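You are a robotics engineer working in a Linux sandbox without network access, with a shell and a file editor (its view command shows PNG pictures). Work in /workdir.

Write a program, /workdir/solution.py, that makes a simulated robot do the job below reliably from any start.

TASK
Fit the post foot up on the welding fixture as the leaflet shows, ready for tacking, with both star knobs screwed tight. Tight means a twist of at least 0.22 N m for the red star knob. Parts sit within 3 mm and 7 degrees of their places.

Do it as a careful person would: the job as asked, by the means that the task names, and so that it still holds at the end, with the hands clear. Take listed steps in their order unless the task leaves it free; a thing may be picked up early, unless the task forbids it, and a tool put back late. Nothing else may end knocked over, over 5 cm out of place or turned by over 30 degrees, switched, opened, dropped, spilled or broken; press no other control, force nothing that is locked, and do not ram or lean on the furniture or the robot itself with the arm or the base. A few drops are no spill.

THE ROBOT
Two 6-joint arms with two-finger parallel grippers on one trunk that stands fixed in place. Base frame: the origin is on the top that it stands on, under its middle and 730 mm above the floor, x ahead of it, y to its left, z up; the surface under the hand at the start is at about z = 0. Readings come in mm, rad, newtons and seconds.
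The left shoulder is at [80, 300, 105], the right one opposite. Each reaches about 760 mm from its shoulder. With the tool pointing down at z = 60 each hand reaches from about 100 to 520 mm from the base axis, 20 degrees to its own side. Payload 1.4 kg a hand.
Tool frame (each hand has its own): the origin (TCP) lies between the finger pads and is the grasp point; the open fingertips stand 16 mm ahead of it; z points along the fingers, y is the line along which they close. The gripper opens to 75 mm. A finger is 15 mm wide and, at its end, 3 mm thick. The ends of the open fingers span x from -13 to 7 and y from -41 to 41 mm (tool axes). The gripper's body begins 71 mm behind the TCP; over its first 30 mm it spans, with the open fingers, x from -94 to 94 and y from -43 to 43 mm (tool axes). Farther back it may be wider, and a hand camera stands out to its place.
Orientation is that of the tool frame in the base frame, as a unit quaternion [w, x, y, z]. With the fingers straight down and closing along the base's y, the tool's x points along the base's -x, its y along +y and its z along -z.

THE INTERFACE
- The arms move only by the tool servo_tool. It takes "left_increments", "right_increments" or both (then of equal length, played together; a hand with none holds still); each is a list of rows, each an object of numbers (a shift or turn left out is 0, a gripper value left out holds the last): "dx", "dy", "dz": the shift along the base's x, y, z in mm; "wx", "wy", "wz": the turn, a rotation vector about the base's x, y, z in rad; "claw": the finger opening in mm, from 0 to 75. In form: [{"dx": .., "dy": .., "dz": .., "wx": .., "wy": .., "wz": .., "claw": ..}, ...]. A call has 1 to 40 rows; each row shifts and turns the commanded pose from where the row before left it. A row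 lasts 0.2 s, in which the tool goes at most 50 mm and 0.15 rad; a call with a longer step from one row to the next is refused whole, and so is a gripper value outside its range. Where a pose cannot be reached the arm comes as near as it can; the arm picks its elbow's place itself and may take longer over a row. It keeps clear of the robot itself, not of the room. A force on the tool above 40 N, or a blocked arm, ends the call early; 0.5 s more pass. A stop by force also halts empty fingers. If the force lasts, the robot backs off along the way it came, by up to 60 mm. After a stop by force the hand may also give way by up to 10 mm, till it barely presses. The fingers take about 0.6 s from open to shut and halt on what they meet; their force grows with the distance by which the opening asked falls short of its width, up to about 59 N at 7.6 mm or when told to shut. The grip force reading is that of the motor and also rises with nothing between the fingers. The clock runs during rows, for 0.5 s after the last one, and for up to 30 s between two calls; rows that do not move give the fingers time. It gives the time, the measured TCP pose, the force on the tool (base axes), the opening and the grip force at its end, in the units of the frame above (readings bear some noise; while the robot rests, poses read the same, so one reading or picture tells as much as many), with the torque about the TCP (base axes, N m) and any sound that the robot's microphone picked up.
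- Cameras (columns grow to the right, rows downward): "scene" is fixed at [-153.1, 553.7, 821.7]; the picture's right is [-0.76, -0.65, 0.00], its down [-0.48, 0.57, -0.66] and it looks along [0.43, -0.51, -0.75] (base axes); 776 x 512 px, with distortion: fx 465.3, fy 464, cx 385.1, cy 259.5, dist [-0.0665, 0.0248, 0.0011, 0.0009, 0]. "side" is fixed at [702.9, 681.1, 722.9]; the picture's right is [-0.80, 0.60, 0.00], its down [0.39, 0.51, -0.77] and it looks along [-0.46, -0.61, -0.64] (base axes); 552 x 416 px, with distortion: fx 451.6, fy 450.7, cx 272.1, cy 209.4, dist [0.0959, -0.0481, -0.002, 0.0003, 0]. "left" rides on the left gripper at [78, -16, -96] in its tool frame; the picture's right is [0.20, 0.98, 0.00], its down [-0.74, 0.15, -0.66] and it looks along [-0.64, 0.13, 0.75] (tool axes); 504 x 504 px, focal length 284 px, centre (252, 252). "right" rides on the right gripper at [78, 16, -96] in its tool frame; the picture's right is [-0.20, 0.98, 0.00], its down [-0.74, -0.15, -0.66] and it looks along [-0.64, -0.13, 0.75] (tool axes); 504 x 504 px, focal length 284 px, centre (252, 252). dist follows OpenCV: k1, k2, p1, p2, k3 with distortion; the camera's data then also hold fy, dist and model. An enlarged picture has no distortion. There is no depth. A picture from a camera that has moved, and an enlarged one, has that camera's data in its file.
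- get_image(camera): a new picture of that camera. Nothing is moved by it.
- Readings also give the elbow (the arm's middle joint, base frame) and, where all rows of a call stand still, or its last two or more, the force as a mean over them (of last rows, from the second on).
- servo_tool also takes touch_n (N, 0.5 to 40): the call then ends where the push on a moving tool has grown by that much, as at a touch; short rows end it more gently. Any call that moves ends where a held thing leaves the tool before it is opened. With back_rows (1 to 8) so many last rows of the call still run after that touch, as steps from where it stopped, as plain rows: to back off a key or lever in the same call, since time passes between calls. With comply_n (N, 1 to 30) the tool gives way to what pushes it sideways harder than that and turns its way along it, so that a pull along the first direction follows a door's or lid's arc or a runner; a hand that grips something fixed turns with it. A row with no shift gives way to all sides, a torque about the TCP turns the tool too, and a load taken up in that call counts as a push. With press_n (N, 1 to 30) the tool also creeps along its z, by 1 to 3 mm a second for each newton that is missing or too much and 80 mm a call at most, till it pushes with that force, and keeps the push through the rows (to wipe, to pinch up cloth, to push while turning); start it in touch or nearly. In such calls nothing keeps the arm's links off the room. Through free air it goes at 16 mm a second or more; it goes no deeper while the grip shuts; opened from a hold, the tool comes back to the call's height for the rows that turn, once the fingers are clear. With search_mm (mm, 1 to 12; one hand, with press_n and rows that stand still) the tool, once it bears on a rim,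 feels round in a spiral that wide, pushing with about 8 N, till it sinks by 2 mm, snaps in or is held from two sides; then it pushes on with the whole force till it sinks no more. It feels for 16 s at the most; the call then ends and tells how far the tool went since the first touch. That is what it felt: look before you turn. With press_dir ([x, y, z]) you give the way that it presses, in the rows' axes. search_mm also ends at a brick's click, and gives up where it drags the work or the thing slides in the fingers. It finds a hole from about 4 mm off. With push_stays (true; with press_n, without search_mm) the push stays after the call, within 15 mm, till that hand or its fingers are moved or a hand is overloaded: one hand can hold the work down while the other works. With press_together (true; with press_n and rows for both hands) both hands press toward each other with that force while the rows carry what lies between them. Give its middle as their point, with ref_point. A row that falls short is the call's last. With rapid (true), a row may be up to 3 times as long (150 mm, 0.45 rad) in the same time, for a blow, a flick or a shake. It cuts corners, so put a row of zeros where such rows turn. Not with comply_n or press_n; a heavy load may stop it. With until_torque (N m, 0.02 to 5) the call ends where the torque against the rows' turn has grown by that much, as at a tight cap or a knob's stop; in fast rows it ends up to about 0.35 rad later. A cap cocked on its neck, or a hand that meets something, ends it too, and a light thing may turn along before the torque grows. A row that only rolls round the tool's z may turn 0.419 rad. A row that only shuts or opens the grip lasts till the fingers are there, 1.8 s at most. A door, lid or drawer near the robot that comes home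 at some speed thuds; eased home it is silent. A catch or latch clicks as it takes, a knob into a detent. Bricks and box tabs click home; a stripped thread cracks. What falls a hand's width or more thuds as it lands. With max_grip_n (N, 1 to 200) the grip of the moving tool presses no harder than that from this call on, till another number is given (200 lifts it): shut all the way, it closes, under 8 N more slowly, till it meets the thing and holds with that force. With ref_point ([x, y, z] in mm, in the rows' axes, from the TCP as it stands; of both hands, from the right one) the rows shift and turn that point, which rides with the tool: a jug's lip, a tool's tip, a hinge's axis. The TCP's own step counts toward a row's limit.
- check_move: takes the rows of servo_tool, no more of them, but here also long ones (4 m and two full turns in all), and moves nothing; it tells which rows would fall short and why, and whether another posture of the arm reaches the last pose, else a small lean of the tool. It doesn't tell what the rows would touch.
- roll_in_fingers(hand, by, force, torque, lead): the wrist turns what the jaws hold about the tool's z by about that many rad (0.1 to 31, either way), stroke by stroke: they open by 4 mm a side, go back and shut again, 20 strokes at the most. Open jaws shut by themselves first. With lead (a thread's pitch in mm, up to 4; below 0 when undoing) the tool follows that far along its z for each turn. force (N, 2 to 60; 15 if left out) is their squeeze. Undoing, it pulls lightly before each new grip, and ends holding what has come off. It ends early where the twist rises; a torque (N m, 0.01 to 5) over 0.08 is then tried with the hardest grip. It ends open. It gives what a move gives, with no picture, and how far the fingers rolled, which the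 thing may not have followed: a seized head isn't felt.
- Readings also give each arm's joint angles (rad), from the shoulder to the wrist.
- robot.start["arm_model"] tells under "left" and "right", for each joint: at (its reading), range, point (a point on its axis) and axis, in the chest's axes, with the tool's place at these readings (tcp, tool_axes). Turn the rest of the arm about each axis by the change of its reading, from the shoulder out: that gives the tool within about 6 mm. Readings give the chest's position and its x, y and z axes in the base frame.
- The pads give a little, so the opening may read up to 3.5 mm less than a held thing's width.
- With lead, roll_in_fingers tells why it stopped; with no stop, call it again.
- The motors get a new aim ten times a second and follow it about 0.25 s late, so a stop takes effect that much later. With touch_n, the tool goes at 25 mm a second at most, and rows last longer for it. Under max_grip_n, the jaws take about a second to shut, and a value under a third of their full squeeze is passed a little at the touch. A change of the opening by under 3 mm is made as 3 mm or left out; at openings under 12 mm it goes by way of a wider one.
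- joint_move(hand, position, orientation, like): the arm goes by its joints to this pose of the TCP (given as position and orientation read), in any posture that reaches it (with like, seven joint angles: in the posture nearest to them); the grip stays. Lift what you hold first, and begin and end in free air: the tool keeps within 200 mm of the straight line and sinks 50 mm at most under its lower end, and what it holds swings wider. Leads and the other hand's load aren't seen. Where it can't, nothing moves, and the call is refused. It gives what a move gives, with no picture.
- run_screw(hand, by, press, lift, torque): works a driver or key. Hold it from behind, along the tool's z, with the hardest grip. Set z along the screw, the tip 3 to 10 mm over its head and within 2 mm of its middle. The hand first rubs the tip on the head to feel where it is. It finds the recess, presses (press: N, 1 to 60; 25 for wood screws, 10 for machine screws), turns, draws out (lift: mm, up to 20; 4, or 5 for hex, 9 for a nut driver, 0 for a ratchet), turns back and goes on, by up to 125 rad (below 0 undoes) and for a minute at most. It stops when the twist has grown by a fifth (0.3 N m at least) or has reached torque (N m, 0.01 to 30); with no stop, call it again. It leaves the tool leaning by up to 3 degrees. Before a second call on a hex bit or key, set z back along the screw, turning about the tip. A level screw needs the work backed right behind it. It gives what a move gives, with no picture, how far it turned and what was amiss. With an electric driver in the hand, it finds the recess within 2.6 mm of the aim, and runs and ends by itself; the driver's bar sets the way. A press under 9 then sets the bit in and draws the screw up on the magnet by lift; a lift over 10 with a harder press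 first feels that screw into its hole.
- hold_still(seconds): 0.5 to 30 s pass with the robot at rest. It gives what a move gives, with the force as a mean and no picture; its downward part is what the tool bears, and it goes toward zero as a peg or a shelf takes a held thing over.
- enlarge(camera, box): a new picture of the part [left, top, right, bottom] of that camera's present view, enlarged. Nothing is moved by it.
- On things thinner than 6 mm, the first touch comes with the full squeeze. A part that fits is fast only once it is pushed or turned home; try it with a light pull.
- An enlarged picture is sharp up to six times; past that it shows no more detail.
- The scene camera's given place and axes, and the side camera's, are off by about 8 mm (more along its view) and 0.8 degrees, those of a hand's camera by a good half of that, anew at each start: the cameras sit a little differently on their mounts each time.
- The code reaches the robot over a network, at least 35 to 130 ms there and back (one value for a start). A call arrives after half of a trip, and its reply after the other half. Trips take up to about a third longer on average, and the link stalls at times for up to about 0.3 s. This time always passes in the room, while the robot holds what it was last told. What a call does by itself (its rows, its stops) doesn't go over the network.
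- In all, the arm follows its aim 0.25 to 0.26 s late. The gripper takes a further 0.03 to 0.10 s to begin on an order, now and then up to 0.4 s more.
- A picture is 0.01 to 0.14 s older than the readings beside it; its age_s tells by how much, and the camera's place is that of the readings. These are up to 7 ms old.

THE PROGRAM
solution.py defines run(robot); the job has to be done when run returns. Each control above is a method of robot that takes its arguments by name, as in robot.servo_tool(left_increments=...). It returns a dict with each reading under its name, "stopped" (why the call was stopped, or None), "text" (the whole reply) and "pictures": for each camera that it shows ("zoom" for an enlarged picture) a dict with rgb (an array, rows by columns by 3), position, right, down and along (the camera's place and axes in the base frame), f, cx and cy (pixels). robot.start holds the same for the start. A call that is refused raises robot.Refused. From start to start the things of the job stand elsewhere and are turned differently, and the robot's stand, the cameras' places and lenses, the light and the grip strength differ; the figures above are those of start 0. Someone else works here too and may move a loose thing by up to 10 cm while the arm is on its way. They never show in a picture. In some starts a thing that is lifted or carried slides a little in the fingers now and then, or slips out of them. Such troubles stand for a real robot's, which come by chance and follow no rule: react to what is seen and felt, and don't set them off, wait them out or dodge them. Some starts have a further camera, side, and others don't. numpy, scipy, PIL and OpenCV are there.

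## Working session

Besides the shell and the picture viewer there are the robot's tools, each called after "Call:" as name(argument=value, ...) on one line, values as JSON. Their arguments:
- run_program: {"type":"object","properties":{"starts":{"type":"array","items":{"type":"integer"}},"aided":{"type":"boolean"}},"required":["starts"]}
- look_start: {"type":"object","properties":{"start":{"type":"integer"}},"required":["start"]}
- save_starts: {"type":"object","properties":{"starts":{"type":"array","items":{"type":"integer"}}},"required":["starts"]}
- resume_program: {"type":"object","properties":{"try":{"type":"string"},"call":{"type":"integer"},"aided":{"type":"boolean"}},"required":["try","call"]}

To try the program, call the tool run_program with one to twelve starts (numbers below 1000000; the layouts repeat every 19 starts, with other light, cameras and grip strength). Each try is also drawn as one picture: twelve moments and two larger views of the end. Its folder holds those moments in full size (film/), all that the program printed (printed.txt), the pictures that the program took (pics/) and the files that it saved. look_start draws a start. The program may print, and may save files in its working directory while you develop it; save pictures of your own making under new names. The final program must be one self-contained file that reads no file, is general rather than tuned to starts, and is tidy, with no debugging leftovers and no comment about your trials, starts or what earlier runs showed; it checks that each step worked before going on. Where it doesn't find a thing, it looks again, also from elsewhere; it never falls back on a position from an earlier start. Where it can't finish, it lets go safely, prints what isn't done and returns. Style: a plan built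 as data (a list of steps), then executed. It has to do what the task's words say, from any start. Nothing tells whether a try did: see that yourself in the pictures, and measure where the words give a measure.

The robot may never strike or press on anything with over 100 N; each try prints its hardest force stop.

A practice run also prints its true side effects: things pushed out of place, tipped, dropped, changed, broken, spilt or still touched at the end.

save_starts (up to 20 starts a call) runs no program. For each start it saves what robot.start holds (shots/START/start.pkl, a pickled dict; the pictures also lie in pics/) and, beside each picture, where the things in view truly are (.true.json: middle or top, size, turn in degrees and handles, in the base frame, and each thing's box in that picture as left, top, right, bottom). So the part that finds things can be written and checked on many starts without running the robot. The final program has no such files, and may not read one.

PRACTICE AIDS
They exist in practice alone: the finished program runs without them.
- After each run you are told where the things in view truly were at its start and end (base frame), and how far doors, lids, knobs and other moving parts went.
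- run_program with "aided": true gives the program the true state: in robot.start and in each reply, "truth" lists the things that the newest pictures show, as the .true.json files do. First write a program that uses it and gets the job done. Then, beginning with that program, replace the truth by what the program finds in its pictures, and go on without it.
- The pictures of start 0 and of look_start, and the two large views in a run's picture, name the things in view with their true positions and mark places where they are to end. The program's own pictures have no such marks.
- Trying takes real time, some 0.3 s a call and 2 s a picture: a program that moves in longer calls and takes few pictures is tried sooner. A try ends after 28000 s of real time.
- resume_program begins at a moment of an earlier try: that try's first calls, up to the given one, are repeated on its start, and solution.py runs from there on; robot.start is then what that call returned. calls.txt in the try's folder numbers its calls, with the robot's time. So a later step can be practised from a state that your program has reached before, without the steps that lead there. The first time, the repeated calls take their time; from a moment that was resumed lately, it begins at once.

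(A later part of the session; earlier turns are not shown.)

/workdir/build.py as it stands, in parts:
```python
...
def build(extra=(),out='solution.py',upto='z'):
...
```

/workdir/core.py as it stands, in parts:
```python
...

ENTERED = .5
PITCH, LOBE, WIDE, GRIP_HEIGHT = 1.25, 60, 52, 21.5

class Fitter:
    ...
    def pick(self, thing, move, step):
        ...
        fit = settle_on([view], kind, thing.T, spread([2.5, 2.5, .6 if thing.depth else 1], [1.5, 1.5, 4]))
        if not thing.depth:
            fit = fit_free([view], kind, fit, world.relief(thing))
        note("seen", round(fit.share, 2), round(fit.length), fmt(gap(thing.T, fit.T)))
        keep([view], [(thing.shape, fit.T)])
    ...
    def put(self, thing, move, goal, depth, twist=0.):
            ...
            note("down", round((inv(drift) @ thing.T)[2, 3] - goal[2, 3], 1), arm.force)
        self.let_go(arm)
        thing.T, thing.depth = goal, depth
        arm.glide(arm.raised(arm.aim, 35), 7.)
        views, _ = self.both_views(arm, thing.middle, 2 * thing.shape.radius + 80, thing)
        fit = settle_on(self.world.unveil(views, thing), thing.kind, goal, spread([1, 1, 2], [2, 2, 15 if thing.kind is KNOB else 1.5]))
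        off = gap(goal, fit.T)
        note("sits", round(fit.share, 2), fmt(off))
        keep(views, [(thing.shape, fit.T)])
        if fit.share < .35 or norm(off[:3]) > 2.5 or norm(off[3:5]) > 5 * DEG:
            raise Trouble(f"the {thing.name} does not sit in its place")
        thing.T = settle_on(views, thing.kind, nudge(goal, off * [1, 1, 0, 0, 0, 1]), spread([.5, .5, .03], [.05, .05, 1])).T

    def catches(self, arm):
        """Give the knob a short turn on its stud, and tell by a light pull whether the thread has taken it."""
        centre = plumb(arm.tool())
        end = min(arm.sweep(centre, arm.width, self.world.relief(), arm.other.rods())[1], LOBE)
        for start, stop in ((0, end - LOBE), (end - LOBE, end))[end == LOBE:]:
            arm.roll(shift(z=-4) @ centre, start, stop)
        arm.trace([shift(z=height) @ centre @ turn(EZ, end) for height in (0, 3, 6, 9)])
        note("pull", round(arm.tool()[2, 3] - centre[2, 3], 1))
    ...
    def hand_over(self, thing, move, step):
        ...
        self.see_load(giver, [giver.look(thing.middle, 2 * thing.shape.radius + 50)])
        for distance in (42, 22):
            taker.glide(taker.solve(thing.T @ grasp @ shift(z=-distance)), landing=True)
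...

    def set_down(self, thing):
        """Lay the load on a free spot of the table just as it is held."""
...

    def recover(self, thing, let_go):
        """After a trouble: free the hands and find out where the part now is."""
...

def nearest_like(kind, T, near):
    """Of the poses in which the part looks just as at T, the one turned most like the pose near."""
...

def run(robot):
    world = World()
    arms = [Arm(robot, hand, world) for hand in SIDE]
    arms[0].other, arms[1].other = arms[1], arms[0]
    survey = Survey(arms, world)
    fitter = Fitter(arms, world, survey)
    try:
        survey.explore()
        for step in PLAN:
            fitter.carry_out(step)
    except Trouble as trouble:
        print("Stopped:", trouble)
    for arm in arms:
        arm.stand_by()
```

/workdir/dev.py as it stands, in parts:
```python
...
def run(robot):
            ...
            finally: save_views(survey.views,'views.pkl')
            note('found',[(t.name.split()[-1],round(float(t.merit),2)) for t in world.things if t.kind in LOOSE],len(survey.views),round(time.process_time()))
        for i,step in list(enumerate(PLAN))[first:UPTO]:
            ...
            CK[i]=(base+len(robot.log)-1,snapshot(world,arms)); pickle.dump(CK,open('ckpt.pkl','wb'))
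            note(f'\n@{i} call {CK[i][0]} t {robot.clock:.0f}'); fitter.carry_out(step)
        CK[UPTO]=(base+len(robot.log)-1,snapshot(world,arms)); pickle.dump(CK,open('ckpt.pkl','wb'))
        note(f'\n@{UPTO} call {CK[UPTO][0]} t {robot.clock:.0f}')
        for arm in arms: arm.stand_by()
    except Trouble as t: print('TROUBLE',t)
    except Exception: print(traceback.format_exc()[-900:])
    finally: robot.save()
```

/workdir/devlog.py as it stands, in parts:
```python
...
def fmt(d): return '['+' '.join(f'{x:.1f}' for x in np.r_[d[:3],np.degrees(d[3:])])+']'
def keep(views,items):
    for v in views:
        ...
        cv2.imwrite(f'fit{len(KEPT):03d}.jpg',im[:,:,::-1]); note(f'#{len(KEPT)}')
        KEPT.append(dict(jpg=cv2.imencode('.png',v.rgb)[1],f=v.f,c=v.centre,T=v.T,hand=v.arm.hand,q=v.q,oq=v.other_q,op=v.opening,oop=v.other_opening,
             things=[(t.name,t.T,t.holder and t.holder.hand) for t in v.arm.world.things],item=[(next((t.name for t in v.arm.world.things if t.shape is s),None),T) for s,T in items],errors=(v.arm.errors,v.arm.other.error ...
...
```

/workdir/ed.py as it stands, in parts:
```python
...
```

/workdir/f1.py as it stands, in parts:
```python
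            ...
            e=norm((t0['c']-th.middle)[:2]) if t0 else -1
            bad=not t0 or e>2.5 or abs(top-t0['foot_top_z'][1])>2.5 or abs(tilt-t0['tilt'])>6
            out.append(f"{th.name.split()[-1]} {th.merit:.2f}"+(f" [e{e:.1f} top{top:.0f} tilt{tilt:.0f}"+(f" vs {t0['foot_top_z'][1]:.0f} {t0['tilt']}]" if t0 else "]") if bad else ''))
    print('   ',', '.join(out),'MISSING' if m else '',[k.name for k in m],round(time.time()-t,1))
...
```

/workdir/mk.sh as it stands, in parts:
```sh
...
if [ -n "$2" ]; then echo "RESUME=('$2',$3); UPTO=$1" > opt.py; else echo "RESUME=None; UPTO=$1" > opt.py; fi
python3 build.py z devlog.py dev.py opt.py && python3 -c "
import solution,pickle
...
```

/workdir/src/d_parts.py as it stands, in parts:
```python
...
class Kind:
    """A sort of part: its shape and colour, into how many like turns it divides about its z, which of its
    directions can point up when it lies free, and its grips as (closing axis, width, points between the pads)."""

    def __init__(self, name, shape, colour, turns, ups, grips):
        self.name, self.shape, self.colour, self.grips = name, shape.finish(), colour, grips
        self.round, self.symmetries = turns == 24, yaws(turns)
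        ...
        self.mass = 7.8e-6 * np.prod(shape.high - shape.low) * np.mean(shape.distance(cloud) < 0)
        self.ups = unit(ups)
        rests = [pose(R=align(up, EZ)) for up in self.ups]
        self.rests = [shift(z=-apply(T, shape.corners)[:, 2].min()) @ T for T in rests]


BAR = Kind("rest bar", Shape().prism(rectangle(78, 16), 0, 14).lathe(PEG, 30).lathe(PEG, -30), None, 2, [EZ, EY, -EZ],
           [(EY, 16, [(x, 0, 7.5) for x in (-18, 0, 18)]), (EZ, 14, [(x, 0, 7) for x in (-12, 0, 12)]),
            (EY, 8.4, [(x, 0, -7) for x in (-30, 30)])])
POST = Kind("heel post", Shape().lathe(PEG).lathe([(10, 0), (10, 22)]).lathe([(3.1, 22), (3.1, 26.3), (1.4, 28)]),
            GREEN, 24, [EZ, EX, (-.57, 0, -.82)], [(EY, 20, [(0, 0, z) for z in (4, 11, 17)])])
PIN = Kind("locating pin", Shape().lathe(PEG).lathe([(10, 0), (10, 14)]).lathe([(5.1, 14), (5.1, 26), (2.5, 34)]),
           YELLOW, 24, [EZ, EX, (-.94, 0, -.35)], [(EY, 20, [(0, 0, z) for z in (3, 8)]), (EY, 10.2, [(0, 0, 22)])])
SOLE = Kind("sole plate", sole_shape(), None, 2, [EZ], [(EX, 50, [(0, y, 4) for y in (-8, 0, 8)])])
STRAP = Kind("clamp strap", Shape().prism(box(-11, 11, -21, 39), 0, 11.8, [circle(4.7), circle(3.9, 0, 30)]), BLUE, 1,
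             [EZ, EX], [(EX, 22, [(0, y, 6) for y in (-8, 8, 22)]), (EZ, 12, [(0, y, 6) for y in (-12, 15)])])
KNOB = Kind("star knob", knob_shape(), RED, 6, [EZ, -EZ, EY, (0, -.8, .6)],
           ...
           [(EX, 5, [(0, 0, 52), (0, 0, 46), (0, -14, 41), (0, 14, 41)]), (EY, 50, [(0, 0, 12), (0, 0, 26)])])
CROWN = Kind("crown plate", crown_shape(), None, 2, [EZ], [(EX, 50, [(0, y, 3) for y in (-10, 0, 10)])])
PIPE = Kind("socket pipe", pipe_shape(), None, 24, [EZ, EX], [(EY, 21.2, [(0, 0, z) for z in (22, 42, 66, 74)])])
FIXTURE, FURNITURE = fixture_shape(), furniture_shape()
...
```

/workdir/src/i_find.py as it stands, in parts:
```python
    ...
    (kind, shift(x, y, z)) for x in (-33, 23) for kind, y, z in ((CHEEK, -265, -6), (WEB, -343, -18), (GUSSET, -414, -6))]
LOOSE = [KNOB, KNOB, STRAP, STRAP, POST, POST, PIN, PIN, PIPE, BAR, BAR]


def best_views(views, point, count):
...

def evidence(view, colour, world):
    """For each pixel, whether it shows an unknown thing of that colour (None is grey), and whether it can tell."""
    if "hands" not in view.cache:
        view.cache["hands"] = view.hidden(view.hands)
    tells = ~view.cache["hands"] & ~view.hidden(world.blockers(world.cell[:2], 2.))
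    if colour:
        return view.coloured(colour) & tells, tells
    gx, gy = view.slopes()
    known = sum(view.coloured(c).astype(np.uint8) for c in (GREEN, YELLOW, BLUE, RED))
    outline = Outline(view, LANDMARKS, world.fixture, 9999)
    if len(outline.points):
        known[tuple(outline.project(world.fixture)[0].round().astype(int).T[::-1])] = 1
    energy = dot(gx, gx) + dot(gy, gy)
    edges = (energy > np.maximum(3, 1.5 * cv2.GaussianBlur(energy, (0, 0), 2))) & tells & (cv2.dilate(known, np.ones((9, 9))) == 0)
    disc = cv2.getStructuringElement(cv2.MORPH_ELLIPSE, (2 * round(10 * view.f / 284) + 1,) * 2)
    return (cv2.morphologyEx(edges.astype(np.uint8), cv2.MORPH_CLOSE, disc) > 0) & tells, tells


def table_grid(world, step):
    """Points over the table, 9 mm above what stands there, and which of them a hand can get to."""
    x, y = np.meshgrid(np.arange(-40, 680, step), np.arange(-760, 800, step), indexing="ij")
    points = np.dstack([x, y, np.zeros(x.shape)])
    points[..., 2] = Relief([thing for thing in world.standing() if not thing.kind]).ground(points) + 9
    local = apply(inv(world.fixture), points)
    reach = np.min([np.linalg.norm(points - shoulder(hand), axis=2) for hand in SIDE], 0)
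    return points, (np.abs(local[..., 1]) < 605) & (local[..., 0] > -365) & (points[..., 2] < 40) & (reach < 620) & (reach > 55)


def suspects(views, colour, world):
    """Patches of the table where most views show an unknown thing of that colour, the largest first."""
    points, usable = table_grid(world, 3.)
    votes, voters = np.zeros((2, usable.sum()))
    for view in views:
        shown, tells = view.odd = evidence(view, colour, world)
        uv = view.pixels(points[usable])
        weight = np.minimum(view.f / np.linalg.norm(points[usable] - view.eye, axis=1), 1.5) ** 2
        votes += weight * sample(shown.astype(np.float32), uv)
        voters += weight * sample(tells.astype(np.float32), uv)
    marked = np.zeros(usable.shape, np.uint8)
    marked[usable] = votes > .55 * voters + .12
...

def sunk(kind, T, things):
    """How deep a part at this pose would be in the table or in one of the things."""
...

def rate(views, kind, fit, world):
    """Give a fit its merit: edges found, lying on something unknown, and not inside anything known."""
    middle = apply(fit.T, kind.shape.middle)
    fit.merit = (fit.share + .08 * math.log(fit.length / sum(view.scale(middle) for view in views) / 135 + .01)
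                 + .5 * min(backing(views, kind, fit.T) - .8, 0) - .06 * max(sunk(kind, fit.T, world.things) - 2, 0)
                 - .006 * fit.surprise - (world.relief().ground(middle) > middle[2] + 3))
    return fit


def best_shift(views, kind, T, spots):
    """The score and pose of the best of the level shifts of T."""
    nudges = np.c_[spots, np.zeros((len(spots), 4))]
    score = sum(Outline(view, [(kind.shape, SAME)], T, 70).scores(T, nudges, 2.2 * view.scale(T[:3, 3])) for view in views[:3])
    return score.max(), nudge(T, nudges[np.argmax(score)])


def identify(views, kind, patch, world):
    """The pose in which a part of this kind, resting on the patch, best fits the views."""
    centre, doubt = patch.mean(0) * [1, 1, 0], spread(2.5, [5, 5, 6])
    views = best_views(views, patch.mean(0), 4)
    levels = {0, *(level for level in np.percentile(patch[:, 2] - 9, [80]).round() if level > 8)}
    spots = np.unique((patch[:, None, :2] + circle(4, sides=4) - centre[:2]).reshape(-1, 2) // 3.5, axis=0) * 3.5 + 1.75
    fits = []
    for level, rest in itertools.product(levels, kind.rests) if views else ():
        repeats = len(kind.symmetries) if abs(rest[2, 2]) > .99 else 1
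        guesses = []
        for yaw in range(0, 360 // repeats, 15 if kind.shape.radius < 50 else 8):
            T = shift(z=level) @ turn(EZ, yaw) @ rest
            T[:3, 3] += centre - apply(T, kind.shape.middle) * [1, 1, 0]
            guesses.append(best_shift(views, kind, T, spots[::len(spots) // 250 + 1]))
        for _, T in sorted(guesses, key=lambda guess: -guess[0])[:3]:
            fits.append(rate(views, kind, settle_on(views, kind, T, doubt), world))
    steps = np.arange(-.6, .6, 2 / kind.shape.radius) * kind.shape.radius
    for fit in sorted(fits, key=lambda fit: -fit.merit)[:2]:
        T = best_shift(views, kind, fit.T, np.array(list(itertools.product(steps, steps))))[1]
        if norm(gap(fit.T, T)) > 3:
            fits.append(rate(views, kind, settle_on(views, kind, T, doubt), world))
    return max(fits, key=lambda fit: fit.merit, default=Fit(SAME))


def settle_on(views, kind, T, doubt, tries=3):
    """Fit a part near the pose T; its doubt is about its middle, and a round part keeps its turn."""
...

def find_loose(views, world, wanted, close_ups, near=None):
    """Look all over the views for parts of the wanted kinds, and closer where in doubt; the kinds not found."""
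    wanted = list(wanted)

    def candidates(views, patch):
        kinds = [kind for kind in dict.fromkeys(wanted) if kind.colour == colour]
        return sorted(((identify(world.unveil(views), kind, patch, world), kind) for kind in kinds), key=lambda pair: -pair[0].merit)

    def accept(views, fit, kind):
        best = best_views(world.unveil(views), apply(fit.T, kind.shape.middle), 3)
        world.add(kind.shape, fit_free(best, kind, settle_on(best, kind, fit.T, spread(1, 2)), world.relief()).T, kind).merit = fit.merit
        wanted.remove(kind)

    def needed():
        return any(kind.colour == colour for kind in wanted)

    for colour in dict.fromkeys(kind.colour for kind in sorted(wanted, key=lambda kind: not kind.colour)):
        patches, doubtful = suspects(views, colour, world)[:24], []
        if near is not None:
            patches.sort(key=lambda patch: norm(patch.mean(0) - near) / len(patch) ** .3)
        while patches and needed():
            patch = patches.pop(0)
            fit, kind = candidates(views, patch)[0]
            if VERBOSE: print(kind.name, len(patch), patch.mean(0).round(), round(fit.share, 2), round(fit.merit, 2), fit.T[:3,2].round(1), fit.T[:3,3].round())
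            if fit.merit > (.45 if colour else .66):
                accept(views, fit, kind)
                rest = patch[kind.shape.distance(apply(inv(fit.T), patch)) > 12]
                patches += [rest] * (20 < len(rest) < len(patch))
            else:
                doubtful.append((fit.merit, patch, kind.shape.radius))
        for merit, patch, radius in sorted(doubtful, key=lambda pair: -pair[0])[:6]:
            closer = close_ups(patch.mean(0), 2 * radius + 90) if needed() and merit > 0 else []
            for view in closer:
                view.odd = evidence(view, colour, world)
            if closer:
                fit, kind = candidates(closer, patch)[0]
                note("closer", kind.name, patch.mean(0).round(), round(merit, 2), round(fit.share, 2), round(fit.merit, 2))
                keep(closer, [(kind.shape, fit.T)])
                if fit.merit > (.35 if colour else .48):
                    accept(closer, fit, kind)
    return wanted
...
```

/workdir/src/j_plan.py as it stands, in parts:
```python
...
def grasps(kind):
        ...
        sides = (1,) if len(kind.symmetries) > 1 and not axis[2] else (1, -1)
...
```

```bash
cd /workdir && cp -r src src_0035 && python3 - <<'EOF'
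from ed import sub
f='src/d_parts.py'
sub(f,'''    """A sort of part: its shape and colour, into how many like turns it divides about its z, which of its
    directions can point up when it lies free, and its grips as (closing axis, width, points between the pads)."""

    def __init__(self, name, shape, colour, turns, ups, grips):''','''    """A sort of part: its shape and colour, into how many like turns it divides about its z, which of its
    directions can point up when it lies free, its grips as (closing axis, width, points between the pads),
    and whether it is the same upside down."""

    def __init__(self, name, shape, colour, turns, ups, grips, flips=False):''')
sub(f,'''        self.ups = unit(ups)
        rests = [pose(R=align(up, EZ)) for up in self.ups]
        self.rests = [shift(z=-apply(T, shape.corners)[:, 2].min()) @ T for T in rests]
''','''        self.ups = unit(ups)
        self.rests = [self.resting(up) for up in self.ups]
        self.tumbles = [self.resting((turn(EZ, round_) @ turn(EY, tilt))[:3, 2]) for tilt in range(0, 91 if flips else 181, 18)
                        for round_ in np.arange(0, 360 / turns, 22.5 / max(math.sin(tilt * DEG), .06))]

    def resting(self, up):
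        """The pose in which this direction points up and the part touches the table."""
        T = pose(R=align(up, EZ))
        return shift(z=-apply(T, self.shape.corners)[:, 2].min()) @ T
''')
sub(f,'''[(EX, 50, [(0, y, 4) for y in (-8, 0, 8)])])''','''[(EX, 50, [(0, y, 4) for y in (-8, 0, 8)])], True)''')
sub(f,'''(EZ, 12, [(0, y, 6) for y in (-12, 15)])])''','''(EZ, 12, [(0, y, 6) for y in (-12, 15)])], True)''')
sub(f,'''[(EX, 50, [(0, y, 3) for y in (-10, 0, 10)])])''','''[(EX, 50, [(0, y, 3) for y in (-10, 0, 10)])], True)''')
sub(f,'''for z in (22, 42, 66, 74)])])''','''for z in (22, 42, 66, 74)])], True)''')

f='src/j_plan.py'
sub(f,'(13, 10, 6, 1)):','(16.5, 13, 10, 6, 1)):')
sub(f,'+ leverage / 60))','+ leverage / 60 + 2 * (depth > 14)))')

f='src/i_find.py'
s=open(f).read()
def swap(s,a,b,new): i=s.index(a); j=s.index(b) if b else len(s); return s[:i]+new+s[j:]
s=swap(s,'def evidence(','def suspects(','''def evidence(view, colour, world):
    """For each pixel, whether it shows an unknown thing of that colour (None is grey), and whether it can tell."""
    if "hands" not in view.cache:
        view.cache["hands"] = view.hidden(view.hands)
    fitted = [thing for thing in world.things if thing.step]
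    unlike = [thing for thing in fitted if not colour or thing.kind.colour != colour and (thing.kind, colour) != (KNOB, YELLOW)]
    screens = [(thing.shape, thing.T, 14. if thing.shape is LEAFLET else 2.) for thing in world.things if thing not in world.cell[:2] + unlike]
    tells = ~view.cache["hands"] & ~view.hidden(screens)
    if colour:
        return view.coloured(colour) & tells, tells
    gx, gy = view.slopes()
    known = sum(view.coloured(c).astype(np.uint8) for c in (GREEN, YELLOW, BLUE, RED))
    view.blockers = view.hands
    outline = Outline(view, [(thing.shape, thing.T) for thing in world.cell[:2] + fitted], SAME, 9999)
    if len(outline.points):
        known[tuple(outline.project(SAME)[0].round().astype(int).T[::-1])] = 1
    zoom = view.f / 284
    energy = dot(gx, gx) + dot(gy, gy)
    edges = (energy > np.maximum(3, 1.5 * cv2.GaussianBlur(energy, (0, 0), 2))) & tells & (grown(known, 2 + 2 * zoom) == 0)
    return (grown(1 - grown(edges, 10 * zoom), 10 * zoom) == 0) & tells, tells


def grown(mask, radius):
    return (cv2.distanceTransform((mask == 0).astype(np.uint8), cv2.DIST_L2, 5) <= radius).astype(np.uint8)


def table_grid(world, step):
    """Points over the table, 9 mm above the furniture and the fitted parts, and which of them a hand can get to."""
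    x, y = np.meshgrid(np.arange(-40, 680, step), np.arange(-760, 800, step), indexing="ij")
    points = np.dstack([x, y, np.zeros(x.shape)])
    free = Relief([thing for thing in world.things if not thing.kind]).ground(points) < 31
    points[..., 2] = Relief([thing for thing in world.things if not thing.kind or thing.step]).ground(points) + 9
    local = apply(inv(world.fixture), points)
    reach = np.min([np.linalg.norm(points[..., :2] - shoulder(hand)[:2], axis=2) for hand in SIDE], 0)
    free |= (np.abs(local[..., :2]) < 110).all(-1)
    return points, (np.abs(local[..., 1]) < 605) & (local[..., 0] > -365) & free & (reach < 620) & (reach > 55)


''')
s=swap(s,'def sunk(','def settle_on(','''def rate(views, kind, fit, world):
    """Give a fit its merit: edges found, lying on something unknown, borne by something and not inside it."""
    middle, core, skin = (apply(fit.T, points) for points in (kind.shape.middle, kind.core, kind.skin))
    near = [thing for thing in world.things if norm(thing.middle - middle) < thing.shape.radius + kind.shape.radius + 20]
    inside, touch = (np.min([points[:, 2]] + [thing.shape.distance(apply(inv(thing.T), points)) for thing in near], 0)
                     for points in (core, skin))
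    fit.merit = (fit.share + .08 * math.log(fit.length / sum(view.scale(middle) for view in views) / 135 + .01)
                 + .5 * min(backing(views, kind, fit.T) - .8, 0) - .006 * fit.surprise - 1.2 * np.mean(inside < -1)
                 - .04 * max(touch.min() - 4, -skin[:, 2].min() - 3, 0))
    return fit


def best_shift(views, kind, T, spots):
    """The score and pose of the best of the level shifts of T."""
    nudges = np.c_[spots, np.zeros((len(spots), 4))]
    score = sum(Outline(view, [(kind.shape, SAME)], T, 70).scores(T, nudges, 2.2 * view.scale(T[:3, 3])) for view in views)
    return score.max(), nudge(T, nudges[np.argmax(score)])


def guesses(views, kind, rest, place, spots):
    """For each turn of a part that rests so on a level, the score and pose of its best shift from the place."""
    repeats = len(kind.symmetries) if abs(rest[2, 2]) > .99 else 1
    for yaw in range(0, 360 // repeats, 15 if kind.shape.radius < 50 else 8):
        T = turn(EZ, yaw) @ rest
        yield best_shift(views, kind, pose(place - apply(T, kind.shape.middle) * [1, 1, 0]) @ T, spots)


def best_of(scored, count):
    return [T for _, T in sorted(scored, key=lambda pair: -pair[0])[:count]]


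def floors(patch):
    """The middle of the patch on each of the levels that a thing may rest on there."""
    levels = np.unique((np.percentile(patch[:, 2] - 9, [10, 80]) / 8).round() * 8)
    return [np.r_[patch.mean(0)[:2], level] for level in levels]


def identify(views, kind, patch, world):
    """The pose in which a part of this kind, resting on the patch, best fits the views."""
    views, doubt, fits = best_views(views, patch.mean(0), 4), spread(2.5, [5, 5, 6]), []
    spots = np.unique((patch[:, None, :2] + circle(4, sides=4) - patch.mean(0)[:2]).reshape(-1, 2) // 3.5, axis=0) * 3.5 + 1.75
    for place, rest in itertools.product(floors(patch), kind.rests) if views else ():
        for T in best_of(guesses(views[:3], kind, rest, place, spots[::len(spots) // 250 + 1]), 3):
            fits.append(rate(views, kind, settle_on(views, kind, T, doubt), world))
    for fit in sorted(fits, key=lambda fit: -fit.merit)[:2]:
        T = best_shift(views[:3], kind, fit.T, disc(.7 * kind.shape.radius, 2.))[1]
        if norm(gap(fit.T, T)) > 3:
            fits.append(rate(views, kind, settle_on(views, kind, T, doubt), world))
    return max(fits, key=lambda fit: fit.merit, default=Fit(SAME))


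def disc(radius, step):
    """A grid of level shifts within the radius."""
    spots = np.array(list(itertools.product(np.arange(-radius, radius, step), repeat=2)))
    return spots[np.linalg.norm(spots, axis=1) < radius]


def examine(views, kind, patch, world, rests):
    """The pose of a part at the patch that best fits enlarged pictures, each of which may be a little off."""
    spots, fits = disc(.6 * kind.shape.radius + 22, 3.), []
    for first in views[:2]:
        sight, first.blockers = align(EZ, unit(first.eye - patch.mean(0))), []
        scored = [max(guesses([first], kind, rest, place, spots), key=lambda pair: pair[0]) for place in floors(patch) for rest in rests] \\
            if len(rests) > 5 else [pair for place in floors(patch) for rest in rests for pair in guesses([first], kind, rest, place, spots)]
        world.unveil(views)
        alone = [settle_on([first], kind, T, spread([2.5, 2.5, 8], 8, sight), 2) for T in best_of(scored, 10)]
        for fit in best_of([(rate([first], kind, fit, world).merit, fit) for fit in alone], 3):
            each = [fit if view is first else settle_on([view], kind, fit.T, spread([2, 2, 6], 2, sight)) for view in views]
            middles = [apply(one.T, kind.shape.middle) for one in each]
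            weights = [(one.length + 1) * (np.eye(3) - .96 * np.outer(*[unit(view.eye - middles[0])] * 2)) for one, view in zip(each, views)]
            middle = np.linalg.solve(sum(weights), sum(weight @ point for weight, point in zip(weights, middles)))
            agreed = Fit(pose(middle - apply(fit.T, kind.shape.middle)) @ fit.T, np.mean([one.share for one in each]), sum(one.length for one in each))
            agreed.surprise = sum(one.surprise for one in each if one is not fit)
            fits.append(rate(views, kind, agreed, world))
    return max(fits, key=lambda fit: fit.merit)


''')
s=swap(s,'def find_loose(',None,'''def find_loose(views, world, wanted, close_ups, near=None):
    """Look all over the views for parts of the wanted kinds, and closer where in doubt; the kinds not found."""
    wanted = list(wanted)

    def kinds():
        return [kind for kind in dict.fromkeys(wanted) if kind.colour == colour]

    def best(method, views, patch, *more):
        fits = [(method(world.unveil(views), kind, patch, world, *(getattr(kind, name) for name in more)), kind) for kind in kinds()]
        return max(fits, key=lambda pair: pair[0].merit)

    def accept(views, fit, kind):
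        fit = fit_free(views, kind, settle_on(views, kind, fit.T, spread(1.5, 2)), world.relief())
        thing = world.add(kind.shape, fit.T, kind)
        thing.depth = min(max(world.relief(thing).ground(thing.middle) - apply(fit.T, kind.skin)[:, 2].min(), 0), 56)
        wanted.remove(kind)
        note("found", kind.name, thing.middle.round(), thing.T[2, 2].round(2))

    def look_closer(patch):
        closer = close_ups(patch.mean(0), 2 * max(kind.shape.radius for kind in kinds()) + 90)
        for view in closer:
            view.odd = evidence(view, colour, world)
        for rests in ("rests", "tumbles") if closer else ():
            fit, kind = best(examine, closer, patch, rests)
            note("closer", rests, kind.name, patch.mean(0).round(), round(fit.share, 2), round(fit.merit, 2))
            if fit.merit > (SURE if rests == "rests" else LIKELY):
                accept(closer[:1], fit, kind)
                break
        keep(closer, [(kind.shape, fit.T)] if closer else [], patch=patch)

    for colour in dict.fromkeys(kind.colour for kind in sorted(wanted, key=lambda kind: not kind.colour)):
        patches, doubtful = suspects(views, colour, world), []
        patches.sort(key=lambda patch: (norm(patch.mean(0) - near) + 20 if near is not None else 1 + (patch[0, 0] < 30)) / len(patch) ** .3)
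        patches = patches[:14]
        while patches and kinds():
            patch = patches.pop(0)
            fit, kind = best(identify, views, patch)
            note("patch", len(patch), patch.mean(0).round(), kind.name.split()[-1], round(fit.merit, 2))
            if fit.merit > (.5 if colour else .7):
                accept(best_views(world.unveil(views), apply(fit.T, kind.shape.middle), 3), fit, kind)
            elif fit.merit > (.3 if colour else .5):
                look_closer(patch)
            else:
                doubtful.append((fit.merit, patch))
            rest = patch[world.things[-1].shape.distance(apply(inv(world.things[-1].T), patch)) > 12]
            patches += [rest] * (20 < len(rest) < len(patch))
        for patch in best_of(doubtful, 4) + ([] if near is None else [np.r_[near[:2], world.relief().ground(near) + 9][None]]):
            if kinds():
                look_closer(patch)
    return wanted
''')
s=s.replace('''PIPE, BAR, BAR]
''','''PIPE, BAR, BAR]
SURE, LIKELY = .55, .45
''')
open(f,'w').write(s)
sub('devlog.py','def keep(views,items):','def keep(views,items,**more):')
sub('devlog.py','KEPT.append(dict(jpg','KEPT.append(dict(more,steps=[t.step and PLAN.index(t.step) for t in v.arm.world.things],F=v.arm.world.fixture,jpg')
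EOF
grep -n "note\|keep" dbg.py build.py | head; cat build.py
```

```text
dbg.py:27:            keep=v.sees(apply(T,E[:,:3]+.35*E[:,6:9]),[(sh,T,0.)]+v.blockers)
dbg.py:28:            o=Outline.__new__(Outline); o.view=v;o.points=E[keep,:3];o.steps=E[keep,3:6];o.stride=1
dbg.py:32:                if len(E2)==len(E): J[:,k]=dot(v.pixels(apply(T,E2[keep,:3]))-uv,nr)/1e-3
import glob,sys
def build(extra=(),out='solution.py',upto='z'):
    fs=[f for f in sorted(glob.glob('src/*.py')) if f[4]<=upto]
    open(out,'w').write(''.join(open(f).read() for f in fs+list(extra)))
if __name__=='__main__':
    build(sys.argv[2:],upto=sys.argv[1]); build(out='core.py')
```

```bash
cd /workdir && cat > stub.py <<'EOF'

VERBOSE=0
def note(*a):
    if VERBOSE: print(*a,end='; ')
def keep(*a,**k): pass
def fmt(d): return '['+' '.join(f'{x:.1f}' for x in np.r_[d[:3],np.degrees(d[3:])])+']'
EOF
python3 - <<'EOF'
from ed import sub
sub('build.py',"build(out='core.py')","build(['stub.py'],out='core.py')")
f='src/i_find.py'
sub(f,'''        scored = [max(guesses([first], kind, rest, place, spots), key=lambda pair: pair[0]) for place in floors(patch) for rest in rests] \\
            if len(rests) > 5 else [pair for place in floors(patch) for rest in rests for pair in guesses([first], kind, rest, place, spots)]
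''','''        scored = [pair for place, rest in itertools.product(floors(patch), rests)
                  for pair in top(guesses([first], kind, rest, place, spots), 12 // len(rests) + 1)]
''')
sub(f,'''def best_of(scored, count):
    return [T for _, T in sorted(scored, key=lambda pair: -pair[0])[:count]]
''','''def top(scored, count):
    return sorted(scored, key=lambda pair: -pair[0])[:count]
''')
sub(f,'for T in best_of(guesses(','for _, T in top(guesses(')
sub(f,'for T in best_of(scored, 10)','for _, T in top(scored, 10)')
sub(f,'for fit in best_of([(rate','for _, fit in top([(rate')
sub(f,'''        for patch in best_of(doubtful, 4) + ([] if near is None else [np.r_[near[:2], world.relief().ground(near) + 9][None]]):''',
'''        below = [] if near is None else [(.25, np.r_[near[:2], world.relief().ground(near) + 9][None])]
        for _, patch in top(doubtful + below, 5):''')

f='src/l_work.py'
s=open(f).read()
def swap(s,a,b,new): i=s.index(a); j=s.index(b) if b else len(s); return s[:i]+new+s[j:]
s=swap(s,'''        self.let_go(arm)
        thing.T, thing.depth = goal, depth''','    def catches(','''        self.let_go(arm)
        thing.T, thing.depth = goal, depth
        arm.glide(arm.raised(arm.aim, 35), 7.)
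        if not self.sits(arm, thing, goal):
            raise Trouble(f"the {thing.name} does not sit in its place")

    def sits(self, arm, thing, goal):
        """Whether both hands' cameras show the part at the goal; if so, note just where it is."""
        views, _ = self.both_views(arm, apply(goal, thing.shape.middle), 2 * thing.shape.radius + 80, thing)
        fit = settle_on(self.world.unveil(views, thing), thing.kind, goal, spread([1, 1, 2], [2, 2, 15 if thing.kind is KNOB else 1.5]))
        off = gap(goal, fit.T)
        note("sits", round(fit.share, 2), round(fit.length), fmt(off))
        keep(views, [(thing.shape, fit.T)])
        if fit.share < .4 or norm(off[:2]) > 2.5 or not -3.5 < off[2] < 2.5 or norm(off[3:5]) > 5 * DEG:
            return False
        thing.T = settle_on(views, thing.kind, nudge(goal, off * [1, 1, 0, 0, 0, 1]), spread([.5, .5, .03], [.05, .05, 1])).T
        return True

''')
s=swap(s,'''        for distance in (42, 22):''','    def set_down(','''        try:
            seen = thing.T
            for distance in (42, 22):
                taker.glide(taker.solve(seen @ grasp @ shift(z=-distance)), landing=True)
                view = taker.look(thing.middle, 2 * thing.shape.radius + 50)
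                fit = settle_on(self.world.unveil([view], thing), thing.kind, seen, spread(1.5, 1.))
                note("other", round(fit.share, 2), fmt(gap(thing.T, fit.T)))
                keep([view], [(thing.shape, fit.T)])
                seen = fit.T if fit.share > .4 else seen
            taker.glide(taker.solve(seen @ grasp), 5., landing=True)
            note("at", fmt(gap(seen @ grasp, taker.tool())))
            self.take(taker, thing, seen, grasp, width)
            self.let_go(giver)
        finally:
            empty = giver if thing.holder is taker else taker
            empty.set_claw(max(empty.opening, (width if empty is taker else giver.width) + 2 * GAP, 14))
            empty.glide(empty.solve(empty.tool(empty.aim) @ back), 7.)
        taker.glide(taker.solve(place @ grasp @ back))
        giver.rest_at(giver.home)
        self.feel(taker)

''')
s=swap(s,'    def recover(','def nearest_like(','''    def free_hands(self):
        """Put down what the hands still hold, open them and lift them clear."""
        for arm in self.arms:
            if arm.load and self.holds(arm):
                self.set_down(arm.load)
            elif arm.load:
                self.let_go(arm)
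            elif arm.opening < 60:
                arm.set_claw(max(arm.opening + 2 * GAP, 14))
            if arm.tool()[2, 3] < 130:
                arm.glide(arm.raised(arm.aim, 50), 7.)

    def recover(self, thing, step, arm):
        """After a trouble: free the hands and find out where the part now is."""
        self.free_hands()
        goal = nearest_like(thing.kind, self.goal(step), thing.T)
        if norm((thing.T - goal)[:2, 3]) < 8 and not step.twist and self.sits(arm, thing, goal):
            thing.step = step
            return thing
        self.world.things.remove(thing)
        return self.survey.search(thing.kind, thing.middle)

    def choose(self, step):
        """Of the free parts of the step's kind, the one farthest to its side."""
        side = step.place[1, 3] + step.place[0, 3]
        free = [thing for thing in self.world.things if thing.kind is step.kind and not thing.step]
        return max(free, key=lambda thing: (thing.middle[1] + .1 * thing.middle[0]) * side) if free else self.survey.search(step.kind)

    def carry_out(self, step):
        """Bring a part of the step's kind to its place, trying anew after each trouble."""
        thing, arm, failures, lost = None, self.arms[0], 0, False
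        while not (thing and thing.step):
            try:
                if thing not in self.world.things:
                    thing, lost = self.choose(step), False
                if lost:
                    thing, lost = self.recover(thing, step, arm), False
                    continue
                move = next_move(self.arms, self.world, thing, self.goal(step), step.depth, bool(step.twist), failures)
                if not np.isfinite(move.cost):
                    raise Trouble(f"there is no way to move the {thing.name}")
                note("\\n" + move.action, thing.name, move.arm.hand, round(move.cost, 1))
                arm = move.arm
                getattr(self, move.action)(thing, move, step)
            except Trouble as trouble:
                note("\\nTROUBLE", trouble)
                failures += 1
                if failures > PATIENCE:
                    raise
                lost = thing is not None and (failures % 2 == 0 or not (thing.holder and self.holds(thing.holder)))


''')
s=s.replace('ENTERED = .5\n','ENTERED, PATIENCE = .5, 7\n')
s=s.replace('''        if not thing.depth:
            fit = fit_free([view], kind, fit, world.relief(thing))
''','''        fit = fit_free([view], kind, fit, world.relief(thing))
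''')
open(f,'w').write(s)

open('src/m_main.py','w').write('''

def run(robot):
    world = World()
    arms = [Arm(robot, hand, world) for hand in SIDE]
    arms[0].other, arms[1].other = arms[1], arms[0]
    survey = Survey(arms, world)
    fitter = Fitter(arms, world, survey)
    to_do = list(PLAN)
    try:
        survey.explore()
        while to_do:
            fitter.carry_out(to_do[0])
            to_do.pop(0)
    except Trouble as trouble:
        print(f"Stopped, for {trouble}. Not fitted:", "; ".join(step.name for step in to_do))
    for withdraw in [fitter.free_hands] + [arm.stand_by for arm in arms]:
        try:
            withdraw()
        except Trouble as trouble:
            print(f"The hands could not be drawn back, for {trouble}.")
''')
f='dev.py'
sub(f,'''            note(f'\\n@{i} call {CK[i][0]} t {robot.clock:.0f}'); fitter.carry_out(step)
''','''            note(f'\\n@{i} call {CK[i][0]} t {robot.clock:.0f} cpu {time.process_time():.0f}')
            try: fitter.carry_out(step)
            except Exception as t:
                note('\\nFAILED',i,t if isinstance(t,Trouble) else traceback.format_exc()[-700:]); print('FAILED',i,t); robot.save()
                try: fitter.free_hands()
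                except Trouble as t: print('free',t); break
                if i in (4,5,6,13,14): break
''')
sub(f,'''note('found',[(t.name.split()[-1],round(float(t.merit),2)) for t in world.things if t.kind in LOOSE],len(survey.views),round(time.process_time()))''','''note('\\nsurvey',len(survey.views),round(time.process_time()))''')
sub('f1.py','''{th.merit:.2f}"''','''"''')
sub('f1.py','''bad=not t0 or e>2.5''','''bad=t0 and (e>2.5''')
sub('f1.py','''abs(tilt-t0['tilt'])>6''','''abs(tilt-t0['tilt'])>6)''')
EOF
./mk.sh 19; (python3 f1.py "(0,3,5,9)" 1 > /tmp/a.txt 2>&1 &  python3 f1.py "(10,11,15,16)" 1 > /tmp/b.txt 2>&1; wait); cat /tmp/a.txt /tmp/b.txt | sed 's/found [^;]*;//g; s/\[[^]]*\] //g; s/patch //g' | cut -c1-700
```

```text
0 leaflet 0.82 4.8
105 knob 0.65;  101 knob 0.57;  187 strap 0.76;  159 strap 0.81;  53 post 0.66;  28 post 0.58;  44 pin 0.57;  33 pin 0.65;  311 bar 0.62; 296 bar 0.69; 89 pipe 0.61; 80 bar 0.34; 38 bar -0.18; 33 pipe -0.05; 33 bar 0.28; 29 bar 0.05; 28 pipe 0.08; 25 bar 0.26; 23 bar -0.35; 18 bar 0.07; 17 bar 0.2; 15 pipe -0.09;     knob , knob , strap , strap , post , post , pin , pin  MISSING 81.0
3 leaflet 0.83 4.3
99 knob 0.77;  98 knob 0.75;  167 strap 0.75;  154 strap 0.85;  66 post 0.67;  44 post 0.54;  38 pin 0.47; 12 pin 0.6;  364 bar 0.67; 352 bar 0.59; 185 bar 0.17; 67 bar -0.07; 39 pipe 0.66; 34 bar -0.32; 30 bar -0.05; 25 bar -0.23; 24 bar 0.01; 20 bar -0.04; 19 bar -0.13; 18 bar -0.09; 15 bar -0.13; 11 bar 0.02;     knob , knob , strap , strap , post , post , pin  MISSING 84.9
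5 leaflet 0.78 3.4
109 knob 0.66;  97 knob 0.68;  163 strap 0.66;  158 strap 0.77;  46 post 0.66;  32 post 0.62;  25 pin 0.51;  17 pin 0.46; 254 bar 0.47; 246 bar 0.65; 124 pipe 0.69; 65 bar 0.28; 57 bar -0.04; 42 bar 0.29; 24 bar 0.0; 24 pipe 0.19; 16 bar -0.11; 15 bar 0.05; 14 bar -0.03; 14 bar -0.16; 13 bar -0.02; 79 bar 0.31;     knob , knob , strap , strap , post , post , pin  MISSING 77.0
9 leaflet 0.71 3.9
103 knob 0.7;  100 knob 0.66;  180 strap 0.72;  174 strap 0.88;  41 post 0.66;  31 post 0.68;  43 pin 0.61;  19 pin 0.64;  332 bar 0.79;  155 bar 0.51; 122 pipe 0.7;  45 bar 0.14; 28 bar 0.03; 25 bar -0.03; 25 bar -0.15; 20 bar 0.06; 18 bar -0.07; 18 bar -0.08; 16 bar 0.25; 15 bar 0.06; 10 bar -0.34; 10 bar 0.01;     knob , knob , strap , strap , post , post , pin , pin , bar , pipe  MISSING 69.6
10 leaflet 0.81 4.8
107 knob 0.67;  95 knob 0.65;  189 strap 0.82;  157 strap 0.92;  50 post 0.77;  41 post 0.68;  36 pin 0.57;  22 pin 0.62;  309 bar 0.59; 212 pipe 0.6; 175 bar 0.53; 100 pipe 0.4; 61 pipe 0.65; 50 bar -0.08; 35 bar 0.06; 29 pipe -0.03; 25 bar 0.06; 22 bar -0.19; 20 bar -0.14; 20 bar -0.06; 14 bar -0.11; 13 bar -0.06;     knob , knob , strap , strap , post , post , pin , pin  MISSING 84.0
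11 leaflet 0.76 4.5
92 knob 0.7;  87 knob 0.78;  157 strap 0.92;  155 strap 0.9;  33 post 0.69;  25 post 0.61;  57 pin 0.61;  31 pin 0.7;  312 bar 0.71;  235 bar 0.45; 134 pipe 0.87;  85 bar 0.16; 68 bar 0.22; 53 bar 0.12; 23 bar -0.04; 22 bar 0.29; 18 bar -0.01; 16 bar -0.7; 16 bar -0.11; 12 bar -0.04; 11 bar -0.1; 10 bar -0.12;     knob , knob , strap , strap , post , post , pin  [e1.1 top19 tilt90 vs 24 90], pin , bar , pipe  MISSING 73.3
15 leaflet 0.78 4.1
109 knob 0.69;  101 knob 0.63;  176 strap 0.66;  173 strap 0.86;  62 post 0.6;  31 post 0.77;  62 pin 0.64;  19 pin 0.57;  346 pipe 0.0; 304 bar 0.67; 98 pipe 0.68; 77 bar 0.22; 56 pipe 0.08; 50 pipe 0.01; 37 bar -0.15; 28 bar 0.35; 26 bar -0.19; 24 bar 0.07; 21 bar 0.06; 17 bar -0.03; 15 bar -0.14; 13 pipe -0.03;     knob , knob , strap  [e3.1 top12 tilt0 vs 12 0], strap , post  [e0.8 top19 tilt90 vs 22 90], post , pin  [e0.5 top19 tilt90 vs 24 90], pin  MISSING 78.5
16 leaflet 0.72 3.8
117 knob 0.74;  97 knob 0.61;  174 strap 0.82;  156 strap 0.83;  36 post 0.6;  34 post 0.64;  27 pin 0.57;  23 pin 0.54;  186 bar 0.64; 130 bar 0.04; 87 pipe 0.46; 78 bar 0.21; 74 bar 0.3; 37 bar 0.03; 331 bar 0.5; 20 bar -0.12; 19 bar -0.1; 13 bar -0.03; 12 bar 0.05; 9 bar -0.26; 50 bar -0.06; 21 bar -0.16;     knob , knob , strap , strap , post , post , pin , pin  MISSING 78.1
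```

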